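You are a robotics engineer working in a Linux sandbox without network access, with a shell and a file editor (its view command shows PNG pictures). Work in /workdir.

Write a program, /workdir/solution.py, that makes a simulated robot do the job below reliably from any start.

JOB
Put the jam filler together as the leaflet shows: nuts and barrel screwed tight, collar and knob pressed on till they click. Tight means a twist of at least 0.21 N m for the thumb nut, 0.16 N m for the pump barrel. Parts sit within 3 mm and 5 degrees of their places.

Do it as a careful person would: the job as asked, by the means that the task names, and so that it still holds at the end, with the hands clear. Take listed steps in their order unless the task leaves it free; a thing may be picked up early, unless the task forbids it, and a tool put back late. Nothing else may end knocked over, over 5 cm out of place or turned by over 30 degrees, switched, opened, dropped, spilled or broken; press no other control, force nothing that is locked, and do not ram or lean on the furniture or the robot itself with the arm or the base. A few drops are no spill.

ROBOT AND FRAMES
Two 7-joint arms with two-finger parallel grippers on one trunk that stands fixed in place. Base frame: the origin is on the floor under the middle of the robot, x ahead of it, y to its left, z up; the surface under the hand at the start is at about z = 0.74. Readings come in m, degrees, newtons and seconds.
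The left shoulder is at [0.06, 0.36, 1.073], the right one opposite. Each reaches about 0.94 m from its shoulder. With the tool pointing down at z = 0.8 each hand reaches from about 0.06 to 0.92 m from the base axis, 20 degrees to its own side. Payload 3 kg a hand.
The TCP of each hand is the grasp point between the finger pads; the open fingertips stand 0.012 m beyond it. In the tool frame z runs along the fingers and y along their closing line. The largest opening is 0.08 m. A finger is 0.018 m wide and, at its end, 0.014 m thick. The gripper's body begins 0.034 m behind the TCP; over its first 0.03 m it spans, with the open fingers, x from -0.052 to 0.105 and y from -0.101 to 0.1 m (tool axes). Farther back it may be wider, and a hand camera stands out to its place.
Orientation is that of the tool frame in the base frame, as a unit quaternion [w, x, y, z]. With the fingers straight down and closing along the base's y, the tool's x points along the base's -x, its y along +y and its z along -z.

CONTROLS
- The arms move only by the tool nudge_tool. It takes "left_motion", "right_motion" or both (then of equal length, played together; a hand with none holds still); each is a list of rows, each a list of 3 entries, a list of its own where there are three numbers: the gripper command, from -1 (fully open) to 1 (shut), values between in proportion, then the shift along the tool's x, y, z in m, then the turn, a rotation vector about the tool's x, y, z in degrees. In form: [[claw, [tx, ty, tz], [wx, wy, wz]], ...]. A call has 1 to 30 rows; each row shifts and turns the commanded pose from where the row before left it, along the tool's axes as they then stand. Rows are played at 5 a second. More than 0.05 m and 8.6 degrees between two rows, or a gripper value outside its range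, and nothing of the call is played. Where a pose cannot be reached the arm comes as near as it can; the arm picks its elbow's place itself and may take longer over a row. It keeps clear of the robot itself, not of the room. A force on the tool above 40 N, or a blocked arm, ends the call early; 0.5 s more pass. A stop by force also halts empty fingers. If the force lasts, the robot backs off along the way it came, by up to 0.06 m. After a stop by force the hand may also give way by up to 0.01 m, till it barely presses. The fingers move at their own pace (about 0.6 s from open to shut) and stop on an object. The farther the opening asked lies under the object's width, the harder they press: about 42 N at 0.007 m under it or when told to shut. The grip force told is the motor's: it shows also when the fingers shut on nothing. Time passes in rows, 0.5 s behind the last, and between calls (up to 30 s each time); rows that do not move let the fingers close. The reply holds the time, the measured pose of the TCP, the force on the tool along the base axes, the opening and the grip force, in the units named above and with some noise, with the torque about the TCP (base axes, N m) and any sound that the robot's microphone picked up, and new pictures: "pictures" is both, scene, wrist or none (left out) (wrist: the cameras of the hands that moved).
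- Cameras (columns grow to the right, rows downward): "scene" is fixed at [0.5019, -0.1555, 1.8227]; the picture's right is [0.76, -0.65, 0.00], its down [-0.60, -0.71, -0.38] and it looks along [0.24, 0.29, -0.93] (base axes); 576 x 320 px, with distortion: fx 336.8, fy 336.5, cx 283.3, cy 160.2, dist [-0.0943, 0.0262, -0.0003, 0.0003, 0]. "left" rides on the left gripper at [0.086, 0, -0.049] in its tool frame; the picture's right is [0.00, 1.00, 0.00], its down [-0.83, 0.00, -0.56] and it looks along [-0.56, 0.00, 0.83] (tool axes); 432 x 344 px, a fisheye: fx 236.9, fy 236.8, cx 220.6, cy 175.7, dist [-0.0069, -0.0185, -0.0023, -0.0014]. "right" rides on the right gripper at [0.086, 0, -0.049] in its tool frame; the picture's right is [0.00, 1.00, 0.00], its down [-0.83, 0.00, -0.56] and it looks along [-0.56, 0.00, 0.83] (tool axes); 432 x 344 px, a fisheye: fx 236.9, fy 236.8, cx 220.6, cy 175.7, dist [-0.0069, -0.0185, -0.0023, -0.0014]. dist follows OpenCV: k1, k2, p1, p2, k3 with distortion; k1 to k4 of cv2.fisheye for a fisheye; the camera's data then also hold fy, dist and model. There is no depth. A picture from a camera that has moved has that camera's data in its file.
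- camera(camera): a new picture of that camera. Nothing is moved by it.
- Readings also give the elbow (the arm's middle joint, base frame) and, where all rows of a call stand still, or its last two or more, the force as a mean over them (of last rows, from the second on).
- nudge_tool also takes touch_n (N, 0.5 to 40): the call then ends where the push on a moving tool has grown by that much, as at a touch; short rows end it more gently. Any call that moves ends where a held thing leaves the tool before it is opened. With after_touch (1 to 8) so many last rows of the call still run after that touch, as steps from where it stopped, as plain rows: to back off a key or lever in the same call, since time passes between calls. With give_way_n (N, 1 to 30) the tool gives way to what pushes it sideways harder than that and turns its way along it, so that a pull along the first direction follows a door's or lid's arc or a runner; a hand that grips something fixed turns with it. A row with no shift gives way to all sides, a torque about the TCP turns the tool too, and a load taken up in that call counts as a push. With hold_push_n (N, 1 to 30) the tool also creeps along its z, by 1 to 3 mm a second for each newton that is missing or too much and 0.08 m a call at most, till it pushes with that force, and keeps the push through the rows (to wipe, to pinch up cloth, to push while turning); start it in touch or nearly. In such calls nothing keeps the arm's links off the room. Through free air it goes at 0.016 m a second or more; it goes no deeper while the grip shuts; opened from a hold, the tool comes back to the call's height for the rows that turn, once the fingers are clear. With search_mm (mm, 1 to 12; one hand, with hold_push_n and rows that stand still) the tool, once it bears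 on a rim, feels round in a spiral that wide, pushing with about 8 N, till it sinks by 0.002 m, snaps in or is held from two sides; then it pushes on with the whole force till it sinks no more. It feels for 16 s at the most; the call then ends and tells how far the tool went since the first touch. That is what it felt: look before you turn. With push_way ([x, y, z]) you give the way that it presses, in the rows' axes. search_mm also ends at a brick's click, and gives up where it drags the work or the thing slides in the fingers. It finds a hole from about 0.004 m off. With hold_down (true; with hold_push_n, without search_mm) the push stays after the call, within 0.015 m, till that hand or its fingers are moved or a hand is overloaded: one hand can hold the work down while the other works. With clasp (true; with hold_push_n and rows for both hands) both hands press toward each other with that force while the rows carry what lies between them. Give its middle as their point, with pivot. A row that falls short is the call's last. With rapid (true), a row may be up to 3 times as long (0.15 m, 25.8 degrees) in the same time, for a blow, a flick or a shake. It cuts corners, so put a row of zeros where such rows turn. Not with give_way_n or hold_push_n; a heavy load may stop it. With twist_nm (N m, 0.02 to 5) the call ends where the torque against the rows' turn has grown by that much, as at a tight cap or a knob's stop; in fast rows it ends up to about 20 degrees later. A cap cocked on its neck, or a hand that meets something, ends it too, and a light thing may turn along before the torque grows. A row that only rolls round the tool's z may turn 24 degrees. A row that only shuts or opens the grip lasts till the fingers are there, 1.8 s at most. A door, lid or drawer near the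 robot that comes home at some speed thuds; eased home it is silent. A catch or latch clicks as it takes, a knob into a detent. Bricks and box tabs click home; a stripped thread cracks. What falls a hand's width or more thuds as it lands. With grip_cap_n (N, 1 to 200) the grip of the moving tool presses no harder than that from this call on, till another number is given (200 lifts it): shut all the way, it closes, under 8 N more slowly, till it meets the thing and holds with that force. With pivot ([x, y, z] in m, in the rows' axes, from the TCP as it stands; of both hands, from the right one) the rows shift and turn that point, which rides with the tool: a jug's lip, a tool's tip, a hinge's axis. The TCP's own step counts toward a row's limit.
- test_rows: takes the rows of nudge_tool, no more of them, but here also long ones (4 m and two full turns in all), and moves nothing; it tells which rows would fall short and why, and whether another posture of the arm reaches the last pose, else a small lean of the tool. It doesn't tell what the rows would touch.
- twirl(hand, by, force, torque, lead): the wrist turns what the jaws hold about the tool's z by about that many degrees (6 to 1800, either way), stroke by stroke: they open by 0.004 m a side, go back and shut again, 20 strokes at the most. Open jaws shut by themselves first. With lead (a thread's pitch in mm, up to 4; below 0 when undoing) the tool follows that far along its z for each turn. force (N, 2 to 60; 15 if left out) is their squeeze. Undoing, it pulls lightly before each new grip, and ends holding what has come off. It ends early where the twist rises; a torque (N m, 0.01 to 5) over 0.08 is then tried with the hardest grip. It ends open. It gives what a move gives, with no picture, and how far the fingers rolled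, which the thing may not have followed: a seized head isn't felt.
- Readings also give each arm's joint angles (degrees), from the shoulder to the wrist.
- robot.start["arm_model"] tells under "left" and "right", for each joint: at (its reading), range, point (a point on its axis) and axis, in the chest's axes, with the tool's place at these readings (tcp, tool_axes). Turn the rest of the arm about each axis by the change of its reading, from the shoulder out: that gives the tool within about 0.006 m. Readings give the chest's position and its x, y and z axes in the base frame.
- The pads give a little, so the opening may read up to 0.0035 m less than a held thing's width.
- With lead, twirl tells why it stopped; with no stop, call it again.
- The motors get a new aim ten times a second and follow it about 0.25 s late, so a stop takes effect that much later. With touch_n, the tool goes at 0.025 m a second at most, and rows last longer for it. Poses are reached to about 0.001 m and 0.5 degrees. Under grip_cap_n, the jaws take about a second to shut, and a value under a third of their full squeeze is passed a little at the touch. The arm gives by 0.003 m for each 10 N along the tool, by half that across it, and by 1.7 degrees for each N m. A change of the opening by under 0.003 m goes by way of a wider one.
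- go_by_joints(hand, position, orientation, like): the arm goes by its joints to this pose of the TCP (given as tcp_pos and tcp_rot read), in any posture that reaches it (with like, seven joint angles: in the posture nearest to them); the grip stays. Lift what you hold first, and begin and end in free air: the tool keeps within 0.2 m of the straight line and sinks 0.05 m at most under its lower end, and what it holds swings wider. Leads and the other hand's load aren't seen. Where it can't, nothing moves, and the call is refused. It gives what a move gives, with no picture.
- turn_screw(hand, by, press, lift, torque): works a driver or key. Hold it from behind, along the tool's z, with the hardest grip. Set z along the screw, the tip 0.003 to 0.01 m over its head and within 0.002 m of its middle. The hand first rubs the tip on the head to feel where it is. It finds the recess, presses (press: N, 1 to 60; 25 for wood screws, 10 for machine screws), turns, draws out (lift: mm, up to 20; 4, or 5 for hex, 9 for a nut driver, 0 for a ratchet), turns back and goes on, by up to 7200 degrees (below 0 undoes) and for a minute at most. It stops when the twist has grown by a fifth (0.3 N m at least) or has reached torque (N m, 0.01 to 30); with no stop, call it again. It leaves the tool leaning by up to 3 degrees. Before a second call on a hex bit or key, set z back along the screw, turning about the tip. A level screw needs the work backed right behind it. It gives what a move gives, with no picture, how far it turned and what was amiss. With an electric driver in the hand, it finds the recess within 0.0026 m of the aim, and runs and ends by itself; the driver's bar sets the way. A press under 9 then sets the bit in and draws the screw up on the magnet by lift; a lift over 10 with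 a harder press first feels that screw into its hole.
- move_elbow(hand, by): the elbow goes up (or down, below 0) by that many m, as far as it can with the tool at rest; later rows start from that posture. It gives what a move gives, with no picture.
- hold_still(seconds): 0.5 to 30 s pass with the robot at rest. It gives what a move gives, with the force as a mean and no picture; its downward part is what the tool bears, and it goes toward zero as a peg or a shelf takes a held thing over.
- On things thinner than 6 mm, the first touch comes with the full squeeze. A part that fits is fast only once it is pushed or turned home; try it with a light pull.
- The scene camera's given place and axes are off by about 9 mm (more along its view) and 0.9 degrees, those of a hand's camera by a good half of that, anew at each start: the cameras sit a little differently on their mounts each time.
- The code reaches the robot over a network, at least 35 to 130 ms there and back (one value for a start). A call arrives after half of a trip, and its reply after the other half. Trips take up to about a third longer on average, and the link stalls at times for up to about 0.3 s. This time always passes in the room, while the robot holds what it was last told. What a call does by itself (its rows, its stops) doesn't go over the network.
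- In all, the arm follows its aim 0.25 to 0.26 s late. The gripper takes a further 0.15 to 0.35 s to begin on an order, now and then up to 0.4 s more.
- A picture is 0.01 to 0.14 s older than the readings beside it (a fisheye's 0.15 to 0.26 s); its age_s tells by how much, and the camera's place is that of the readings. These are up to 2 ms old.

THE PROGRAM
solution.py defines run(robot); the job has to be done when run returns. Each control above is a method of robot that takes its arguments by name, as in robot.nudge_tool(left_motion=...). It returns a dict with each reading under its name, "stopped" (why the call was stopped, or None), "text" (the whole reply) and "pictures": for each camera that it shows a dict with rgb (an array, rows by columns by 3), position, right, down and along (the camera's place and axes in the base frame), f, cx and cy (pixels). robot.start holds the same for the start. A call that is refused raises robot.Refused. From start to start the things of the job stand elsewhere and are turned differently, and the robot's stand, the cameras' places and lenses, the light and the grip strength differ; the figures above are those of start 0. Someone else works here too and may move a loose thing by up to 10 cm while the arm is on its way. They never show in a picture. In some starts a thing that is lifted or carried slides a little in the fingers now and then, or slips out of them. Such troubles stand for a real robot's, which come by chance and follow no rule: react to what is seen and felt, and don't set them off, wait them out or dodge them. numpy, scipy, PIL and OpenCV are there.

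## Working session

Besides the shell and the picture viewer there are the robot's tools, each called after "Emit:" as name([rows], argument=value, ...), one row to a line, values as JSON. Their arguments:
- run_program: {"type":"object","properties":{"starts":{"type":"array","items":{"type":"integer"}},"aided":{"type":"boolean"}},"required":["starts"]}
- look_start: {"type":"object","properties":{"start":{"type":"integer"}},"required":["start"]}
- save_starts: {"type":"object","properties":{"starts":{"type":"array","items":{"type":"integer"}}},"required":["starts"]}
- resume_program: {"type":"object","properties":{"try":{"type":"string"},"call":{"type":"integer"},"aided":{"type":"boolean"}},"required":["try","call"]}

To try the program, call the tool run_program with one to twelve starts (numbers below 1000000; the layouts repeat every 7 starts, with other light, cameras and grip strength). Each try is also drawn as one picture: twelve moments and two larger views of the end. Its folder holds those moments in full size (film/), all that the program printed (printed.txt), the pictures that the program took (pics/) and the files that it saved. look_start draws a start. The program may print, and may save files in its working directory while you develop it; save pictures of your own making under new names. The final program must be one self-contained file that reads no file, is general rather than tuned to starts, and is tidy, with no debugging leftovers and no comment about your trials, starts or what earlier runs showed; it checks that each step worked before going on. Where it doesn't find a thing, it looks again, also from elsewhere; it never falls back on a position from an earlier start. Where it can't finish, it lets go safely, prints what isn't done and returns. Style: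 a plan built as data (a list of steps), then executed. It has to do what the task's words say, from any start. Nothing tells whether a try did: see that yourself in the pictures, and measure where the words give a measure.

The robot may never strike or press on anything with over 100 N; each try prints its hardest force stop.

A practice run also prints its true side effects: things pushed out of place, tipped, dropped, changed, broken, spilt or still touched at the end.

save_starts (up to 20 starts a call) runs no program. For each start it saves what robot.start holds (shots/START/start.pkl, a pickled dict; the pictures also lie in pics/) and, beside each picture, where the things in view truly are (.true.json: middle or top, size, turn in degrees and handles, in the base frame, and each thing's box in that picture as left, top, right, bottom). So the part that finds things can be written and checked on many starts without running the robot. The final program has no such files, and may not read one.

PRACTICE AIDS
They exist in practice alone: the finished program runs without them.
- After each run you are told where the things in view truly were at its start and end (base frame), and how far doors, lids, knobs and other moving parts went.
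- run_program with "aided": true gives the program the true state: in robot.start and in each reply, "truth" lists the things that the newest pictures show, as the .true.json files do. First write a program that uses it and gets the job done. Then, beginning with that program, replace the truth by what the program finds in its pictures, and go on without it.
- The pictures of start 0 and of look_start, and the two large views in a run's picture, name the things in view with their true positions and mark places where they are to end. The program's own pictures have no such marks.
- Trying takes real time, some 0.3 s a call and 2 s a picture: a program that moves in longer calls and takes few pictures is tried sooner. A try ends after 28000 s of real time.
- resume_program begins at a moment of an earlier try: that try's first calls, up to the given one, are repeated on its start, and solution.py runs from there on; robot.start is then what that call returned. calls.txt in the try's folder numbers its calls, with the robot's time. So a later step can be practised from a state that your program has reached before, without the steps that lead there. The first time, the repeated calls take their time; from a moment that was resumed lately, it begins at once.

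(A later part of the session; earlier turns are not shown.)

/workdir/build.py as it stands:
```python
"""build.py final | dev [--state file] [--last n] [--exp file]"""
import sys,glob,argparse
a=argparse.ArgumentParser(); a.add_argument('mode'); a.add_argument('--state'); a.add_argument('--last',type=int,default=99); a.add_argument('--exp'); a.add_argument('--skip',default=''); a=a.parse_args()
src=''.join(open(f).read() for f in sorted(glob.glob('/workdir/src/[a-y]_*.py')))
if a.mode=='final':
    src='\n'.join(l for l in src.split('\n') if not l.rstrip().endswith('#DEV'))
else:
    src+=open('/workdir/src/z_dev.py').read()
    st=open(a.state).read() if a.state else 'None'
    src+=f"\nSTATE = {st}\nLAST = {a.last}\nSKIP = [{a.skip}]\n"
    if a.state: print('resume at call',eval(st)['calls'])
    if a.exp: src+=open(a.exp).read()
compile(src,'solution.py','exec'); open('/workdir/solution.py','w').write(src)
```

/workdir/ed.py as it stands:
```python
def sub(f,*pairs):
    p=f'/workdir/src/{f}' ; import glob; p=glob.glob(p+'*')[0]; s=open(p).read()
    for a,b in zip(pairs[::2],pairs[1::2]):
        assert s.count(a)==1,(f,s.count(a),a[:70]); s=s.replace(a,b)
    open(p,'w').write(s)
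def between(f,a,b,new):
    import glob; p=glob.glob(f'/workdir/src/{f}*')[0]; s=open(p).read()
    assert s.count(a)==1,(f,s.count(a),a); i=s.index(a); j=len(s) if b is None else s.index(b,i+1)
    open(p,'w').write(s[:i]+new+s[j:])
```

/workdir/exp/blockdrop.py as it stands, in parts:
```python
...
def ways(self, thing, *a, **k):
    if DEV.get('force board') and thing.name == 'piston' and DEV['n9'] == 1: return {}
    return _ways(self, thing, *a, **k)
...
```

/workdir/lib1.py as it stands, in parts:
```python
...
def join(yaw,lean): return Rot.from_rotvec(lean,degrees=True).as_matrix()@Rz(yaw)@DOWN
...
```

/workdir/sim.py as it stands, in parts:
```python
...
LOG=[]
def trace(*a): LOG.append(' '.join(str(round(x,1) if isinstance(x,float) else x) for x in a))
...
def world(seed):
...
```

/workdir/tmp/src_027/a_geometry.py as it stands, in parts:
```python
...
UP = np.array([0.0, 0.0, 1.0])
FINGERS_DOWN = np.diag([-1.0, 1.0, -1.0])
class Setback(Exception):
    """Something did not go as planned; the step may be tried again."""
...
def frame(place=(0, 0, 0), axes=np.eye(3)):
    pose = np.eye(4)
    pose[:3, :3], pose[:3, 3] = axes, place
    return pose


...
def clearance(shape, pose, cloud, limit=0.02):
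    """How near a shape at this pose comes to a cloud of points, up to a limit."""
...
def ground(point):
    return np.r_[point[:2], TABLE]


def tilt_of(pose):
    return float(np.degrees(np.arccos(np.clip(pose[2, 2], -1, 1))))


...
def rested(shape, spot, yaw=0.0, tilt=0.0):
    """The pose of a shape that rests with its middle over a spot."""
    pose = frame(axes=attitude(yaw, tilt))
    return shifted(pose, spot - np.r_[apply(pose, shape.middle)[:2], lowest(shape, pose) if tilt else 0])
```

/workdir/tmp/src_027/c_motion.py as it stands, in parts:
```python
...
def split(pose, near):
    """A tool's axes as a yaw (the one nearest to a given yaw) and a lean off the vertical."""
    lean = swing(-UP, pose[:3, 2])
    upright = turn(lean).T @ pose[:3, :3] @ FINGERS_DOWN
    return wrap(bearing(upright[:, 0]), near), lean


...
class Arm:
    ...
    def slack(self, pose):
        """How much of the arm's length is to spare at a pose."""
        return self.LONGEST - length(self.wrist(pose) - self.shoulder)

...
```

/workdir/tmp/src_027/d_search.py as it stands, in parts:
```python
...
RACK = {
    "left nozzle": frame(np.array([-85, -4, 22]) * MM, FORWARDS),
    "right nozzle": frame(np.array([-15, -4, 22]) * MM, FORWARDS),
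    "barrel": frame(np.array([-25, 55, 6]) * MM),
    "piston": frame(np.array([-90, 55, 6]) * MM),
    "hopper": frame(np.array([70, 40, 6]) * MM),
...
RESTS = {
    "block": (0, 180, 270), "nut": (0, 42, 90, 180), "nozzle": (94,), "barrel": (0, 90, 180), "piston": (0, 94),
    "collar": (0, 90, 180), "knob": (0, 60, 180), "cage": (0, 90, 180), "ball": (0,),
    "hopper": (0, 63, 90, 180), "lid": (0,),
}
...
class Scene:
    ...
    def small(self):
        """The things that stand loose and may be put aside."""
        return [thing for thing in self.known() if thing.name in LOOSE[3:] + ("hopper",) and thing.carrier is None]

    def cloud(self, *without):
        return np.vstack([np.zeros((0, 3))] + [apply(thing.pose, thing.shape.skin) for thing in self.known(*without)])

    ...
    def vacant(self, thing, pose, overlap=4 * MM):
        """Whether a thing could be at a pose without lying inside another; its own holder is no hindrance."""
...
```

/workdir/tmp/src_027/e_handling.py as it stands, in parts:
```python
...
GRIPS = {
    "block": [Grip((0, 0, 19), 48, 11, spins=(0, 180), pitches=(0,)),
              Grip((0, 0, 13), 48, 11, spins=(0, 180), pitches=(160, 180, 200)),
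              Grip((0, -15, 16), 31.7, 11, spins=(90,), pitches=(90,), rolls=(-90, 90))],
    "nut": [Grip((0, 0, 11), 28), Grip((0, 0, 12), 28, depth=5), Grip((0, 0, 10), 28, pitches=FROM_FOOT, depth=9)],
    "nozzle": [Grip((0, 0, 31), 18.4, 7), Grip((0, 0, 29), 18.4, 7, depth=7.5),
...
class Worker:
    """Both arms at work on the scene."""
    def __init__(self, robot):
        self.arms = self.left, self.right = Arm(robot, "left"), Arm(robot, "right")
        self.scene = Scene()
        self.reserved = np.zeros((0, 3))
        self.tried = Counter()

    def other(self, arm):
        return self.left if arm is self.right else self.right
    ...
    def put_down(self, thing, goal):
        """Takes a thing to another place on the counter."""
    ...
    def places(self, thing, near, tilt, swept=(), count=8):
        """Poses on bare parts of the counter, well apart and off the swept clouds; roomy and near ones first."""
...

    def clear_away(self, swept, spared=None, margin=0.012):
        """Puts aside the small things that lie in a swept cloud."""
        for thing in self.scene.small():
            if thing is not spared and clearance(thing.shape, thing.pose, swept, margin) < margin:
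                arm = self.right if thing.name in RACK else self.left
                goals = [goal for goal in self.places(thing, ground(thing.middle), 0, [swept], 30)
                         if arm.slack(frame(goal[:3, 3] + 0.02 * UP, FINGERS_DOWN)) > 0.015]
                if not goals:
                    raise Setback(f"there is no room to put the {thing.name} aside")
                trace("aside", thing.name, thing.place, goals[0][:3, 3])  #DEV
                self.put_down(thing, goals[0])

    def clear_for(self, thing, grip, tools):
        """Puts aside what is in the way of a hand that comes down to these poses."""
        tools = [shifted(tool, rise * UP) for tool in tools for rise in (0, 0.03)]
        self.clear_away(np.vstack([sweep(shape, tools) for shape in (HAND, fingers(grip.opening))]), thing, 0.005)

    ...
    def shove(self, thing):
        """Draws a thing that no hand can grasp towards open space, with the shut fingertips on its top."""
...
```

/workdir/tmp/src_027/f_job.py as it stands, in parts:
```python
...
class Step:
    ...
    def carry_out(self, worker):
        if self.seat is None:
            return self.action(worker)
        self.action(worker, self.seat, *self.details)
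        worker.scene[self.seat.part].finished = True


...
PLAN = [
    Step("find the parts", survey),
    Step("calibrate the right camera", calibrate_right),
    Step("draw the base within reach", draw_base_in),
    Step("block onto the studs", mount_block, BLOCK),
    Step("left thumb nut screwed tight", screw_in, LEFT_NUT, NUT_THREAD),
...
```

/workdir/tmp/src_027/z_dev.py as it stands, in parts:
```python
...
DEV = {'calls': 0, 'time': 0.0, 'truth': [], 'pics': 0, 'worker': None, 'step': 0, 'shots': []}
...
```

```bash
cd /workdir; python3 - <<'E'
from ed import *
between('e_','    def clear_away(self, swept','    def clear_for(self','''    def spot_aside(self, thing, swept):
        """A pose off a swept cloud that one hold can take a thing to: upright if possible, else as it lies."""
        arm, grips = self.right if thing.name in RACK else self.left, GRIPS[thing.kind]
        start = self.ways(thing, thing.pose, grips, self.scene.small())
        for tilt in (0, min(RESTS[thing.kind], key=lambda tilt: abs(tilt - tilt_of(thing.pose)))):
            goals = [goal for goal in self.places(thing, ground(thing.middle), tilt, [swept], 30)
                     if arm.slack(frame(ground(goal[:3, 3]) + 0.02 * UP, FINGERS_DOWN)) > 0.015]
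            for goal in goals[:24]:
                if self.ways(thing, goal, grips, among=start):
                    return goal
        return None

    def put_aside(self, thing, swept):
        """Moves a small thing off a swept cloud; if two things are in each other's way, one is pushed."""
        goal = None if thing in self.waiting else self.spot_aside(thing, swept)
        if goal is None:
            self.shove(thing)
            raise Setback(f"the {thing.name} could only be pushed aside")
        trace("aside", thing.name, thing.place, goal[:3, 3])  #DEV
        self.waiting.append(thing)
        try:
            self.put_down(thing, goal)
        finally:
            self.waiting.remove(thing)

    def clear_away(self, swept, spared=None, margin=0.012):
        """Puts aside the small things that lie in a swept cloud."""
        for thing in self.scene.small():
            if thing is not spared and clearance(thing.shape, thing.pose, swept, margin) < margin:
                self.put_aside(thing, swept)

''')
sub('e_','''        self.tried = Counter()
''','''        self.tried = Counter()
        self.waiting = []
''')
E
cat > sim4.py <<'E'
"""tumbled small things early in the job"""
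from sim import *
import traceback
from multiprocessing import Pool
def one(seed):
    rng=np.random.default_rng(seed); W=world(seed%7); sc=W.scene; desc=[]
    for n in ('left nut','right nut','cage','collar'):
        t=sc[n]
        if rng.random()<0.6:
            for _ in range(100):
                tilt=rng.choice(RESTS[t.kind][1:]); p=rested(t.shape,ground(t.middle)+np.r_[rng.normal(0,0.035,2),0],rng.uniform(0,360),tilt)
                if clearance(t.shape,p,sc.cloud(t))>0.001 and sc.vacant(t,p,0) and p[0,3]>0.575: break
            t.pose=p; desc.append(f'{n} {tilt}')
    LOG.clear(); t0=time.time(); fails=0
    for n,step in enumerate(PLAN[:6]):
        if n<2: continue
        for k in range(5):
            try: step.carry_out(W); break
            except Setback as e: trace('SETBACK',step.title,e)
            except Exception: return f'{seed} CRASH '+traceback.format_exc()[-900:]
        else: fails=1; break
    return f"{seed} {'FAIL' if fails else 'ok'} {time.time()-t0:.0f}s {desc} "+'; '.join(' '.join(l.split()[:3]) if l.startswith(('aside','turn','stop')) else l for l in LOG if l.startswith(('SETB','REACH','stop','aside','shove','turn')))
if __name__=='__main__':
    for r in Pool(2).imap(one,range(int(sys.argv[1]),int(sys.argv[2]))): print(r,flush=True)
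E
timeout 570 python3 sim4.py 0 28
```

```text
0 ok 13s ['right nut 42'] aside collar [0.611; aside right nut; aside lid [0.679
1 ok 78s ['left nut 180', 'right nut 180', 'cage 180', 'collar 180'] aside cage [0.7941; stopover left nut; stopover left nut; stopover left nut; stopover left nut; stopover left nut; stopover left nut; stopover left nut; stopover left nut; shove left nut left [-0.05  0.    0.  ] 15; stopover left nut; turn over left; stopover right nut; turn over right
2 ok 8s ['left nut 42', 'cage 90', 'collar 90'] aside left nut; aside right nut
3 ok 7s ['left nut 42', 'right nut 42', 'cage 90'] aside left nut
4 ok 25s ['right nut 180', 'collar 180'] aside right nut; stopover right nut; turn over right
5 ok 13s ['cage 180', 'collar 90'] aside collar [0.6807; aside right nut; aside left nut
6 ok 42s ['left nut 90', 'right nut 90', 'collar 180'] aside right nut; stopover left nut; stopover left nut; aside lid [0.664; aside cage [0.772
7 ok 13s ['collar 90'] aside collar [0.5835; aside right nut; aside lid [0.679
8 ok 24s ['left nut 42', 'right nut 180', 'cage 180'] stopover right nut; turn over right; aside lid [0.672
9 ok 8s ['right nut 42'] aside right nut
10 ok 27s ['right nut 180'] aside left nut; aside right nut; stopover right nut; turn over right
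11 ok 25s ['left nut 180', 'cage 90', 'collar 90'] aside left nut; stopover left nut; turn over left
12 ok 43s ['left nut 180', 'right nut 180', 'collar 90'] aside right nut; aside left nut; stopover left nut; turn over left; stopover right nut; turn over right
13 ok 12s ['collar 90'] aside collar [0.6224; aside left nut; aside right nut
14 ok 27s ['right nut 180', 'cage 180', 'collar 180'] aside collar [0.615; aside right nut; aside lid [0.679; stopover right nut; turn over right
15 ok 9s ['cage 90', 'collar 90'] aside right nut; aside cage [0.8066
16 ok 75s ['left nut 180', 'right nut 90', 'collar 90'] aside collar [0.6041; aside right nut; aside left nut; stopover left nut; turn over left; stopover right nut; stopover right nut
17 ok 33s ['right nut 90', 'cage 180', 'collar 180'] shove right nut left [-0.0129  0.0483  0.    ] 0; SETBACK draw the base within reach the right nut could only be pushed aside; aside left nut; aside right nut; stopover right nut; turn over right
18 ok 62s ['left nut 180', 'right nut 90'] aside left nut; stopover left nut; turn over left; stopover right nut; stopover right nut
19 ok 12s ['left nut 90', 'collar 180'] aside collar [0.6701; aside right nut; aside left nut
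20 ok 43s ['left nut 90', 'cage 180', 'collar 180'] aside right nut; stopover left nut; stopover left nut
21 ok 10s ['collar 90'] aside collar [0.5778; aside right nut; aside lid [0.679
22 ok 40s ['left nut 90'] aside right nut; aside cage [0.775; stopover left nut; stopover left nut
23 ok 11s ['cage 180', 'collar 90'] aside collar [0.629; aside right nut; aside cage [0.7801
24 ok 46s ['left nut 180', 'right nut 90', 'collar 180'] aside right nut; aside left nut; stopover left nut; turn over left; stopover right nut; turn over right
25 ok 82s ['left nut 42', 'right nut 42', 'collar 90'] aside left nut; stopover right nut; stopover right nut; stopover right nut; stopover right nut; shove right nut left [-0.05  0.    0.  ] 15; stopover right nut; stopover right nut
26 ok 13s ['left nut 90', 'right nut 42', 'cage 180', 'collar 180'] aside collar [0.6454; aside right nut; aside left nut; aside cage [0.6718
27 ok 27s ['right nut 180', 'cage 90', 'collar 180'] shove cage left [-0.0354  0.0354  0.    ] 0; SETBACK block onto the studs the cage could only be pushed aside; aside left nut; stopover right nut; turn over right
```

```bash
cd /workdir; cat > exp/board.py <<'E'

import os
DEV['limit'] = 2600
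_begin = begin
def begin(w, number, title):
    seed = int(re.search(r'start(\d+)', os.getcwd()).group(1))
    DEV['n%d' % number] = DEV.get('n%d' % number, 0) + 1
    _begin(w, number, title)
    DEV['force board'] = number == 9 and seed % 3 == 0 and DEV['n9'] == 1
_ways = Worker.ways
def ways(self, thing, *a, **k):
    if DEV.get('force board') and thing.name == 'piston': return {}
    return _ways(self, thing, *a, **k)
Worker.ways = ways
E
python3 build.py dev --exp exp/board.py; rm -rf tmp/src_028; cp -r src tmp/src_028
```

```text
(no output)
```

Emit:
run_program(starts=[74,75,76,77,78,79,80,81,82,83,84,85], aided=true)

```text
start 74: the program ran to its end; ended at 1342 s after 553 calls; force stops 0; side effects: none; picture: runs/028_start74/film.png
truly, at the start (base frame, m): filler base middle [0.77, 0.162, 0.784], turned -68.0 degrees; pump block middle [0.844, 0.432, 0.756], turned -96.0 degrees; jam nozzle middle [0.78, -0.081, 0.762], turned -87.0 degrees; jam nozzle middle [0.783, -0.151, 0.762], turned -87.0 degrees; valve cage middle [0.766, 0.481, 0.758], turned -81.0 degrees; valve ball middle [0.78, -0.241, 0.759], turned -87.0 degrees; jam hopper middle [0.875, -0.232, 0.796], turned -87.0 degrees; hopper lid middle [0.672, 0.455, 0.757], turned -98.0 degrees; piston middle [0.882, -0.071, 0.802], turned -87.0 degrees; thumb nut middle [0.752, 0.335, 0.747], turned -84.0 degrees; thumb nut middle [0.642, 0.338, 0.747], turned -87.0 degrees; pump barrel middle [0.885, -0.136, 0.783], turned -87.0 degrees; barrel collar middle [0.658, -0.038, 0.748], turned -110.0 degrees; pump knob middle [0.648, -0.114, 0.755], turned -119.0 degrees
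truly, at the end (base frame, m): filler base middle [0.679, 0.176, 0.784], turned -75.0 degrees; pump block middle [0.694, 0.18, 0.796], turned -75.0 degrees; jam nozzle middle [0.623, 0.206, 0.794], turned -74.0 degrees; jam nozzle middle [0.646, 0.12, 0.794], turned -76.0 degrees; jam hopper middle [0.693, 0.218, 0.862], turned -56.0 degrees; hopper lid middle [0.694, 0.217, 0.921], turned -116.0 degrees; piston middle [0.712, 0.147, 0.85], turned -46.0 degrees; thumb nut middle [0.682, 0.262, 0.819], turned -110.0 degrees; thumb nut middle [0.725, 0.104, 0.819], turned -44.0 degrees; pump barrel middle [0.712, 0.147, 0.832], turned -88.0 degrees; barrel collar middle [0.712, 0.147, 0.869], turned -90.0 degrees; pump knob middle [0.712, 0.147, 0.91], turned -39.0 degrees
the jam filler is put together
step 17 time 1342.1 pics 107 real 2480

start 75: the program ran to its end; ended at 1665 s after 677 calls; force stops 0; side effects: none; picture: runs/028_start75/film.png
truly, at the start (base frame, m): filler base middle [0.832, 0.165, 0.784], turned -93.0 degrees; pump block middle [0.916, 0.458, 0.756], turned -89.0 degrees; jam nozzle middle [0.824, -0.04, 0.762], turned -112.0 degrees; jam nozzle middle [0.798, -0.104, 0.762], turned -112.0 degrees; valve cage middle [0.647, 0.508, 0.758], turned -123.0 degrees; valve ball middle [0.757, -0.185, 0.759], turned -112.0 degrees; jam hopper middle [0.847, -0.216, 0.796], turned -112.0 degrees; hopper lid middle [0.663, 0.402, 0.757], turned -98.0 degrees; piston middle [0.921, -0.074, 0.802], turned -112.0 degrees; thumb nut middle [0.691, 0.272, 0.747], turned -70.0 degrees; thumb nut middle [0.804, 0.485, 0.747], turned -97.0 degrees; pump barrel middle [0.897, -0.134, 0.783], turned -112.0 degrees; barrel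 collar middle [0.648, 0.027, 0.748], turned -77.0 degrees; pump knob middle [0.625, -0.101, 0.755], turned -114.0 degrees
truly, at the end (base frame, m): filler base middle [0.678, 0.169, 0.784], turned -66.0 degrees; pump block middle [0.692, 0.175, 0.796], turned -66.0 degrees; jam nozzle middle [0.618, 0.19, 0.794], turned -65.0 degrees; jam nozzle middle [0.654, 0.109, 0.794], turned -66.0 degrees; jam hopper middle [0.686, 0.211, 0.862], turned -111.0 degrees; hopper lid middle [0.686, 0.211, 0.921], turned -123.0 degrees; piston middle [0.715, 0.146, 0.85], turned -96.0 degrees; thumb nut middle [0.735, 0.104, 0.819], turned -96.0 degrees; thumb nut middle [0.667, 0.254, 0.819], turned 77.0 degrees; pump barrel middle [0.715, 0.146, 0.832], turned -86.0 degrees; barrel collar middle [0.715, 0.146, 0.869], turned -65.0 degrees; pump knob middle [0.715, 0.146, 0.91], turned -96.0 degrees
draw the base within reach: the right nut is not where it was
block onto the studs: the left nut has slipped out of the fingers
the jam filler is put together
step 17 time 1664.5 pics 141 real 2886

start 76: the program ran to its end; ended at 1343 s after 556 calls; force stops 0; side effects: none; picture: runs/028_start76/film.png
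truly, at the start (base frame, m): filler base middle [0.761, 0.171, 0.784], turned -66.0 degrees; pump block middle [0.861, 0.43, 0.756], turned -91.0 degrees; jam nozzle middle [0.841, -0.059, 0.762], turned -117.0 degrees; jam nozzle middle [0.809, -0.122, 0.762], turned -117.0 degrees; valve cage middle [0.772, 0.516, 0.758], turned -57.0 degrees; valve ball middle [0.762, -0.199, 0.759], turned -117.0 degrees; jam hopper middle [0.85, -0.237, 0.796], turned -117.0 degrees; hopper lid middle [0.664, 0.432, 0.757], turned -59.0 degrees; piston middle [0.935, -0.101, 0.802], turned -117.0 degrees; thumb nut middle [0.783, 0.364, 0.747], turned -122.0 degrees; thumb nut middle [0.781, 0.441, 0.747], turned -85.0 degrees; pump barrel middle [0.906, -0.159, 0.783], turned -117.0 degrees; barrel collar middle [0.609, 0.0, 0.748], turned -83.0 degrees; pump knob middle [0.622, -0.141, 0.755], turned -71.0 degrees; draining board middle [0.845, -0.157, 0.752], turned -117.0 degrees
truly, at the end (base frame, m): filler base middle [0.672, 0.175, 0.784], turned -75.0 degrees; pump block middle [0.687, 0.179, 0.796], turned -75.0 degrees; jam nozzle middle [0.616, 0.206, 0.794], turned -75.0 degrees; jam nozzle middle [0.639, 0.119, 0.794], turned -75.0 degrees; jam hopper middle [0.687, 0.217, 0.862], turned -43.0 degrees; hopper lid middle [0.687, 0.217, 0.921], turned -80.0 degrees; piston middle [0.704, 0.147, 0.85], turned -84.0 degrees; thumb nut middle [0.717, 0.102, 0.819], turned -162.0 degrees; thumb nut middle [0.675, 0.26, 0.819], turned -134.0 degrees; pump barrel middle [0.705, 0.147, 0.832], turned -88.0 degrees; barrel collar middle [0.705, 0.147, 0.869], turned -63.0 degrees; pump knob middle [0.704, 0.147, 0.91], turned -40.0 degrees
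the jam filler is put together
step 17 time 1342.8 pics 111 real 2526

start 77: the program ran to its end; ended at 1328 s after 563 calls; force stops 0; side effects: none; picture: runs/028_start77/film.png
truly, at the start (base frame, m): filler base middle [0.794, 0.173, 0.784], turned -75.0 degrees; pump block middle [0.916, 0.46, 0.756], turned -106.0 degrees; jam nozzle middle [0.758, -0.077, 0.762], turned -89.0 degrees; jam nozzle middle [0.759, -0.147, 0.762], turned -89.0 degrees; valve cage middle [0.774, 0.525, 0.758], turned -105.0 degrees; valve ball middle [0.754, -0.237, 0.759], turned -89.0 degrees; jam hopper middle [0.849, -0.23, 0.796], turned -89.0 degrees; hopper lid middle [0.679, 0.439, 0.757], turned -79.0 degrees; piston middle [0.861, -0.07, 0.802], turned -89.0 degrees; thumb nut middle [0.647, 0.26, 0.747], turned -58.0 degrees; thumb nut middle [0.741, 0.343, 0.747], turned -86.0 degrees; pump barrel middle [0.862, -0.135, 0.783], turned -89.0 degrees; barrel collar middle [0.611, 0.09, 0.748], turned -74.0 degrees; pump knob middle [0.658, -0.091, 0.755], turned -86.0 degrees; draining board middle [0.808, -0.161, 0.752], turned -89.0 degrees
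truly, at the end (base frame, m): filler base middle [0.687, 0.17, 0.784], turned -65.0 degrees; pump block middle [0.702, 0.177, 0.796], turned -66.0 degrees; jam nozzle middle [0.627, 0.191, 0.794], turned -65.0 degrees; jam nozzle middle [0.664, 0.11, 0.794], turned -65.0 degrees; jam hopper middle [0.695, 0.213, 0.862], turned -97.0 degrees; hopper lid middle [0.695, 0.213, 0.921], turned -106.0 degrees; piston middle [0.724, 0.147, 0.85], turned -64.0 degrees; thumb nut middle [0.676, 0.255, 0.819], turned -50.0 degrees; thumb nut middle [0.744, 0.106, 0.819], turned -136.0 degrees; pump barrel middle [0.725, 0.147, 0.832], turned -71.0 degrees; barrel collar middle [0.725, 0.147, 0.869], turned -71.0 degrees; pump knob middle [0.724, 0.147, 0.91], turned -68.0 degrees
the jam filler is put together
step 17 time 1328.1 pics 118 real 2472

start 78: the program ran to its end; ended at 1408 s after 606 calls; force stops 0; side effects: none; picture: runs/028_start78/film.png
truly, at the start (base frame, m): filler base middle [0.757, 0.166, 0.784], turned -62.0 degrees; pump block middle [0.87, 0.479, 0.756], turned -108.0 degrees; jam nozzle middle [0.747, -0.043, 0.762], turned -87.0 degrees; jam nozzle middle [0.75, -0.113, 0.762], turned -87.0 degrees; valve cage middle [0.775, 0.49, 0.758], turned -79.0 degrees; valve ball middle [0.747, -0.203, 0.759], turned -87.0 degrees; jam hopper middle [0.842, -0.194, 0.796], turned -87.0 degrees; hopper lid middle [0.672, 0.452, 0.757], turned -77.0 degrees; piston middle [0.85, -0.033, 0.802], turned -87.0 degrees; thumb nut middle [0.7, 0.338, 0.747], turned -94.0 degrees; thumb nut middle [0.877, 0.343, 0.747], turned -88.0 degrees; pump barrel middle [0.853, -0.098, 0.783], turned -87.0 degrees; barrel collar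 middle [0.586, 0.006, 0.748], turned -89.0 degrees; pump knob middle [0.64, -0.087, 0.755], turned -95.0 degrees; draining board middle [0.799, -0.126, 0.752], turned -87.0 degrees
truly, at the end (base frame, m): filler base middle [0.675, 0.175, 0.784], turned -74.0 degrees; pump block middle [0.69, 0.179, 0.796], turned -74.0 degrees; jam nozzle middle [0.618, 0.205, 0.794], turned -74.0 degrees; jam nozzle middle [0.643, 0.12, 0.794], turned -75.0 degrees; jam hopper middle [0.69, 0.217, 0.862], turned -13.0 degrees; hopper lid middle [0.69, 0.217, 0.921], turned -96.0 degrees; piston middle [0.708, 0.147, 0.85], turned -50.0 degrees; thumb nut middle [0.722, 0.103, 0.819], turned -171.0 degrees; thumb nut middle [0.677, 0.261, 0.819], turned -130.0 degrees; pump barrel middle [0.708, 0.147, 0.832], turned -87.0 degrees; barrel collar middle [0.708, 0.147, 0.869], turned -47.0 degrees; pump knob middle [0.708, 0.147, 0.91], turned -73.0 degrees
the jam filler is put together
step 17 time 1408.3 pics 118 real 2562

start 79: the program ran to its end; ended at 1458 s after 590 calls; force stops 0; side effects: none; picture: runs/028_start79/film.png
truly, at the start (base frame, m): filler base middle [0.812, 0.155, 0.784], turned -109.0 degrees; pump block middle [0.844, 0.427, 0.756], turned -86.0 degrees; jam nozzle middle [0.778, -0.04, 0.762], turned -91.0 degrees; jam nozzle middle [0.776, -0.11, 0.762], turned -91.0 degrees; valve cage middle [0.765, 0.549, 0.758], turned -114.0 degrees; valve ball middle [0.767, -0.199, 0.759], turned -91.0 degrees; jam hopper middle [0.862, -0.196, 0.796], turned -91.0 degrees; hopper lid middle [0.662, 0.45, 0.757], turned -80.0 degrees; piston middle [0.881, -0.037, 0.802], turned -91.0 degrees; thumb nut middle [0.658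, 0.296, 0.747], turned -105.0 degrees; thumb nut middle [0.761, 0.354, 0.747], turned -88.0 degrees; pump barrel middle [0.879, -0.102, 0.783], turned -91.0 degrees; barrel collar middle [0.604, 0.034, 0.748], turned -82.0 degrees; pump knob middle [0.671, -0.103, 0.755], turned -75.0 degrees; draining board middle [0.824, -0.126, 0.752], turned -91.0 degrees
truly, at the end (base frame, m): filler base middle [0.675, 0.169, 0.784], turned -68.0 degrees; pump block middle [0.69, 0.176, 0.796], turned -68.0 degrees; jam nozzle middle [0.616, 0.194, 0.794], turned -67.0 degrees; jam nozzle middle [0.65, 0.111, 0.794], turned -67.0 degrees; jam hopper middle [0.685, 0.212, 0.862], turned -8.0 degrees; hopper lid middle [0.685, 0.212, 0.921], turned -102.0 degrees; piston middle [0.712, 0.146, 0.85], turned -87.0 degrees; thumb nut middle [0.729, 0.102, 0.819], turned -92.0 degrees; thumb nut middle [0.668, 0.255, 0.819], turned -123.0 degrees; pump barrel middle [0.712, 0.146, 0.832], turned -73.0 degrees; barrel collar middle [0.712, 0.146, 0.869], turned -37.0 degrees; pump knob middle [0.712, 0.146, 0.91], turned 0.0 degrees
right thumb nut screwed tight: the right nut is not where it was
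the jam filler is put together
step 17 time 1458.0 pics 118 real 2626

start 80: the program ran to its end; ended at 1345 s after 566 calls; force stops 0; side effects: none; picture: runs/028_start80/film.png
truly, at the start (base frame, m): filler base middle [0.787, 0.187, 0.784], turned -109.0 degrees; pump block middle [0.915, 0.453, 0.756], turned -98.0 degrees; jam nozzle middle [0.758, -0.008, 0.762], turned -91.0 degrees; jam nozzle middle [0.757, -0.078, 0.762], turned -91.0 degrees; valve cage middle [0.799, 0.534, 0.758], turned -86.0 degrees; valve ball middle [0.748, -0.168, 0.759], turned -91.0 degrees; jam hopper middle [0.843, -0.164, 0.796], turned -91.0 degrees; hopper lid middle [0.665, 0.46, 0.757], turned -116.0 degrees; piston middle [0.861, -0.005, 0.802], turned -91.0 degrees; thumb nut middle [0.823, 0.393, 0.747], turned -109.0 degrees; thumb nut middle [0.827, 0.455, 0.747], turned -76.0 degrees; pump barrel middle [0.86, -0.07, 0.783], turned -91.0 degrees; barrel collar middle [0.588, -0.003, 0.748], turned -99.0 degrees; pump knob middle [0.619, -0.108, 0.755], turned -101.0 degrees; draining board middle [0.804, -0.094, 0.752], turned -91.0 degrees
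truly, at the end (base frame, m): filler base middle [0.685, 0.185, 0.784], turned -67.0 degrees; pump block middle [0.701, 0.191, 0.796], turned -67.0 degrees; jam nozzle middle [0.627, 0.209, 0.794], turned -68.0 degrees; jam nozzle middle [0.662, 0.126, 0.794], turned -68.0 degrees; jam hopper middle [0.696, 0.229, 0.862], turned -11.0 degrees; hopper lid middle [0.696, 0.229, 0.921], turned -134.0 degrees; piston middle [0.723, 0.161, 0.85], turned -82.0 degrees; thumb nut middle [0.677, 0.271, 0.819], turned -132.0 degrees; thumb nut middle [0.74, 0.12, 0.819], turned -90.0 degrees; pump barrel middle [0.723, 0.161, 0.832], turned -79.0 degrees; barrel collar middle [0.723, 0.161, 0.869], turned -70.0 degrees; pump knob middle [0.723, 0.161, 0.91], turned -85.0 degrees
right thumb nut screwed tight: the left hand did not arrive (stopped in row 9 (left hand): the held thing left the tool; the commanded pose is now the measured one)
valve cage into the blue ring: the cage does not go in
the jam filler is put together
step 17 time 1345.2 pics 119 real 2439

start 81: the program ran to its end; ended at 1531 s after 561 calls; force stops 0; side effects: none; picture: runs/028_start81/film.png
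truly, at the start (base frame, m): filler base middle [0.77, 0.162, 0.784], turned -68.0 degrees; pump block middle [0.844, 0.432, 0.756], turned -96.0 degrees; jam nozzle middle [0.78, -0.081, 0.762], turned -87.0 degrees; jam nozzle middle [0.783, -0.151, 0.762], turned -87.0 degrees; valve cage middle [0.766, 0.481, 0.758], turned -81.0 degrees; valve ball middle [0.78, -0.241, 0.759], turned -87.0 degrees; jam hopper middle [0.875, -0.232, 0.796], turned -87.0 degrees; hopper lid middle [0.672, 0.455, 0.757], turned -98.0 degrees; piston middle [0.882, -0.071, 0.802], turned -87.0 degrees; thumb nut middle [0.752, 0.335, 0.747], turned -84.0 degrees; thumb nut middle [0.642, 0.338, 0.747], turned -87.0 degrees; pump barrel middle [0.885, -0.136, 0.783], turned -87.0 degrees; barrel collar middle [0.658, -0.038, 0.748], turned -110.0 degrees; pump knob middle [0.648, -0.114, 0.755], turned -119.0 degrees; draining board middle [0.832, -0.164, 0.752], turned -87.0 degrees
truly, at the end (base frame, m): filler base middle [0.675, 0.179, 0.784], turned -75.0 degrees; pump block middle [0.69, 0.183, 0.796], turned -75.0 degrees; jam nozzle middle [0.619, 0.209, 0.794], turned -74.0 degrees; jam nozzle middle [0.643, 0.123, 0.794], turned -74.0 degrees; jam hopper middle [0.69, 0.219, 0.862], turned -103.0 degrees; hopper lid middle [0.691, 0.22, 0.921], turned -120.0 degrees; piston middle [0.708, 0.151, 0.85], turned -59.0 degrees; thumb nut middle [0.677, 0.264, 0.819], turned -141.0 degrees; thumb nut middle [0.721, 0.106, 0.819], turned -135.0 degrees; pump barrel middle [0.708, 0.151, 0.832], turned -64.0 degrees; barrel collar middle [0.708, 0.151, 0.869], turned -93.0 degrees; pump knob middle [0.708, 0.151, 0.91], turned -38.0 degrees
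right thumb nut screwed tight: the right nut is not where it was
the jam filler is put together
step 17 time 1530.5 pics 120 real 2614

start 82: the program ran to its end; ended at 1387 s after 589 calls; force stops 0; side effects: none; picture: runs/028_start82/film.png
truly, at the start (base frame, m): filler base middle [0.832, 0.165, 0.784], turned -93.0 degrees; pump block middle [0.916, 0.458, 0.756], turned -89.0 degrees; jam nozzle middle [0.824, -0.04, 0.762], turned -112.0 degrees; jam nozzle middle [0.798, -0.104, 0.762], turned -112.0 degrees; valve cage middle [0.647, 0.508, 0.758], turned -123.0 degrees; valve ball middle [0.757, -0.185, 0.759], turned -112.0 degrees; jam hopper middle [0.847, -0.216, 0.796], turned -112.0 degrees; hopper lid middle [0.663, 0.402, 0.757], turned -98.0 degrees; piston middle [0.921, -0.074, 0.802], turned -112.0 degrees; thumb nut middle [0.691, 0.272, 0.747], turned -70.0 degrees; thumb nut middle [0.804, 0.485, 0.747], turned -97.0 degrees; pump barrel middle [0.897, -0.134, 0.783], turned -112.0 degrees; barrel collar middle [0.648, 0.027, 0.748], turned -77.0 degrees; pump knob middle [0.625, -0.101, 0.755], turned -114.0 degrees; draining board middle [0.836, -0.136, 0.752], turned -112.0 degrees
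truly, at the end (base frame, m): filler base middle [0.677, 0.171, 0.784], turned -66.0 degrees; pump block middle [0.691, 0.178, 0.796], turned -66.0 degrees; jam nozzle middle [0.616, 0.193, 0.794], turned -65.0 degrees; jam nozzle middle [0.653, 0.112, 0.794], turned -66.0 degrees; jam hopper middle [0.686, 0.215, 0.862], turned -35.0 degrees; hopper lid middle [0.686, 0.215, 0.921], turned -109.0 degrees; piston middle [0.714, 0.149, 0.85], turned -96.0 degrees; thumb nut middle [0.733, 0.106, 0.819], turned -97.0 degrees; thumb nut middle [0.667, 0.256, 0.819], turned -135.0 degrees; pump barrel middle [0.714, 0.148, 0.832], turned -81.0 degrees; barrel collar middle [0.714, 0.148, 0.869], turned -75.0 degrees; pump knob middle [0.714, 0.149, 0.91], turned -97.0 degrees
the jam filler is put together
step 17 time 1387.0 pics 121 real 2611

start 83: the program ran to its end; ended at 1409 s after 568 calls; force stops 0; side effects: none; picture: runs/028_start83/film.png
truly, at the start (base frame, m): filler base middle [0.761, 0.171, 0.784], turned -66.0 degrees; pump block middle [0.861, 0.43, 0.756], turned -91.0 degrees; jam nozzle middle [0.841, -0.059, 0.762], turned -117.0 degrees; jam nozzle middle [0.809, -0.122, 0.762], turned -117.0 degrees; valve cage middle [0.772, 0.516, 0.758], turned -57.0 degrees; valve ball middle [0.762, -0.199, 0.759], turned -117.0 degrees; jam hopper middle [0.85, -0.237, 0.796], turned -117.0 degrees; hopper lid middle [0.664, 0.432, 0.757], turned -59.0 degrees; piston middle [0.935, -0.101, 0.802], turned -117.0 degrees; thumb nut middle [0.783, 0.364, 0.747], turned -122.0 degrees; thumb nut middle [0.781, 0.441, 0.747], turned -85.0 degrees; pump barrel middle [0.906, -0.159, 0.783], turned -117.0 degrees; barrel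 collar middle [0.609, 0.0, 0.748], turned -83.0 degrees; pump knob middle [0.622, -0.141, 0.755], turned -71.0 degrees; draining board middle [0.845, -0.157, 0.752], turned -117.0 degrees
truly, at the end (base frame, m): filler base middle [0.677, 0.174, 0.784], turned -75.0 degrees; pump block middle [0.693, 0.177, 0.796], turned -75.0 degrees; jam nozzle middle [0.621, 0.205, 0.794], turned -75.0 degrees; jam nozzle middle [0.645, 0.117, 0.794], turned -74.0 degrees; jam hopper middle [0.691, 0.215, 0.862], turned -46.0 degrees; hopper lid middle [0.691, 0.214, 0.921], turned -83.0 degrees; piston middle [0.711, 0.145, 0.85], turned -92.0 degrees; thumb nut middle [0.68, 0.259, 0.819], turned -63.0 degrees; thumb nut middle [0.723, 0.101, 0.819], turned -130.0 degrees; pump barrel middle [0.711, 0.145, 0.832], turned -99.0 degrees; barrel collar middle [0.711, 0.145, 0.869], turned -49.0 degrees; pump knob middle [0.711, 0.145, 0.91], turned -43.0 degrees
the jam filler is put together
step 17 time 1408.5 pics 114 real 2451

start 84: the program ran to its end; ended at 2228 s after 845 calls; force stops 1, the hardest at 40 N; side effects: none; picture: runs/028_start84/film.png
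truly, at the start (base frame, m): filler base middle [0.794, 0.173, 0.784], turned -75.0 degrees; pump block middle [0.916, 0.46, 0.756], turned -106.0 degrees; jam nozzle middle [0.758, -0.077, 0.762], turned -89.0 degrees; jam nozzle middle [0.759, -0.147, 0.762], turned -89.0 degrees; valve cage middle [0.774, 0.525, 0.758], turned -105.0 degrees; valve ball middle [0.754, -0.237, 0.759], turned -89.0 degrees; jam hopper middle [0.849, -0.23, 0.796], turned -89.0 degrees; hopper lid middle [0.679, 0.439, 0.757], turned -79.0 degrees; piston middle [0.861, -0.07, 0.802], turned -89.0 degrees; thumb nut middle [0.647, 0.26, 0.747], turned -58.0 degrees; thumb nut middle [0.741, 0.343, 0.747], turned -86.0 degrees; pump barrel middle [0.862, -0.135, 0.783], turned -89.0 degrees; barrel collar middle [0.611, 0.09, 0.748], turned -74.0 degrees; pump knob middle [0.658, -0.091, 0.755], turned -86.0 degrees; draining board middle [0.808, -0.161, 0.752], turned -89.0 degrees
truly, at the end (base frame, m): filler base middle [0.684, 0.17, 0.784], turned -65.0 degrees; pump block middle [0.7, 0.176, 0.796], turned -65.0 degrees; jam nozzle middle [0.625, 0.191, 0.794], turned -65.0 degrees; jam nozzle middle [0.663, 0.109, 0.794], turned -65.0 degrees; jam hopper middle [0.694, 0.213, 0.862], turned -97.0 degrees; hopper lid middle [0.693, 0.213, 0.921], turned -113.0 degrees; piston middle [0.723, 0.148, 0.85], turned -62.0 degrees; thumb nut middle [0.673, 0.255, 0.819], turned -47.0 degrees; thumb nut middle [0.741, 0.106, 0.819], turned -149.0 degrees; pump barrel middle [0.723, 0.147, 0.832], turned -97.0 degrees; barrel collar middle [0.723, 0.147, 0.869], turned -62.0 degrees; pump knob middle [0.723, 0.148, 0.91], turned -74.0 degrees
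pump barrel screwed tight: the right hand did not arrive (stopped in row 21 (right hand): the held thing left the tool; the commanded pose is now the measured one)
pump barrel screwed tight: no hand can take the barrel to its place
piston into the barrel: the right hand did not arrive (stopped in row 9 (right hand): the held thing left the tool; the commanded pose is now the measured one)
the jam filler is put together
step 17 time 2228.2 pics 183 real 3887

start 85: the program ran to its end; ended at 1365 s after 530 calls; force stops 0; side effects: none; picture: runs/028_start85/film.png
truly, at the start (base frame, m): filler base middle [0.757, 0.166, 0.784], turned -62.0 degrees; pump block middle [0.87, 0.479, 0.756], turned -108.0 degrees; jam nozzle middle [0.747, -0.043, 0.762], turned -87.0 degrees; jam nozzle middle [0.75, -0.113, 0.762], turned -87.0 degrees; valve cage middle [0.775, 0.49, 0.758], turned -79.0 degrees; valve ball middle [0.747, -0.203, 0.759], turned -87.0 degrees; jam hopper middle [0.842, -0.194, 0.796], turned -87.0 degrees; hopper lid middle [0.672, 0.452, 0.757], turned -77.0 degrees; piston middle [0.85, -0.033, 0.802], turned -87.0 degrees; thumb nut middle [0.7, 0.338, 0.747], turned -94.0 degrees; thumb nut middle [0.877, 0.343, 0.747], turned -88.0 degrees; pump barrel middle [0.853, -0.098, 0.783], turned -87.0 degrees; barrel collar middle [0.586, 0.006, 0.748], turned -89.0 degrees; pump knob middle [0.64, -0.087, 0.755], turned -95.0 degrees; draining board middle [0.799, -0.126, 0.752], turned -87.0 degrees
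truly, at the end (base frame, m): filler base middle [0.674, 0.174, 0.784], turned -73.0 degrees; pump block middle [0.689, 0.179, 0.796], turned -73.0 degrees; jam nozzle middle [0.617, 0.205, 0.794], turned -73.0 degrees; jam nozzle middle [0.643, 0.119, 0.794], turned -74.0 degrees; jam hopper middle [0.688, 0.216, 0.862], turned -14.0 degrees; hopper lid middle [0.688, 0.216, 0.921], turned -98.0 degrees; piston middle [0.708, 0.148, 0.85], turned -72.0 degrees; thumb nut middle [0.721, 0.103, 0.819], turned -170.0 degrees; thumb nut middle [0.674, 0.259, 0.819], turned -113.0 degrees; pump barrel middle [0.708, 0.147, 0.832], turned -76.0 degrees; barrel collar middle [0.708, 0.147, 0.869], turned -53.0 degrees; pump knob middle [0.708, 0.148, 0.91], turned -76.0 degrees
the jam filler is put together
step 17 time 1364.6 pics 111 real 2419
```

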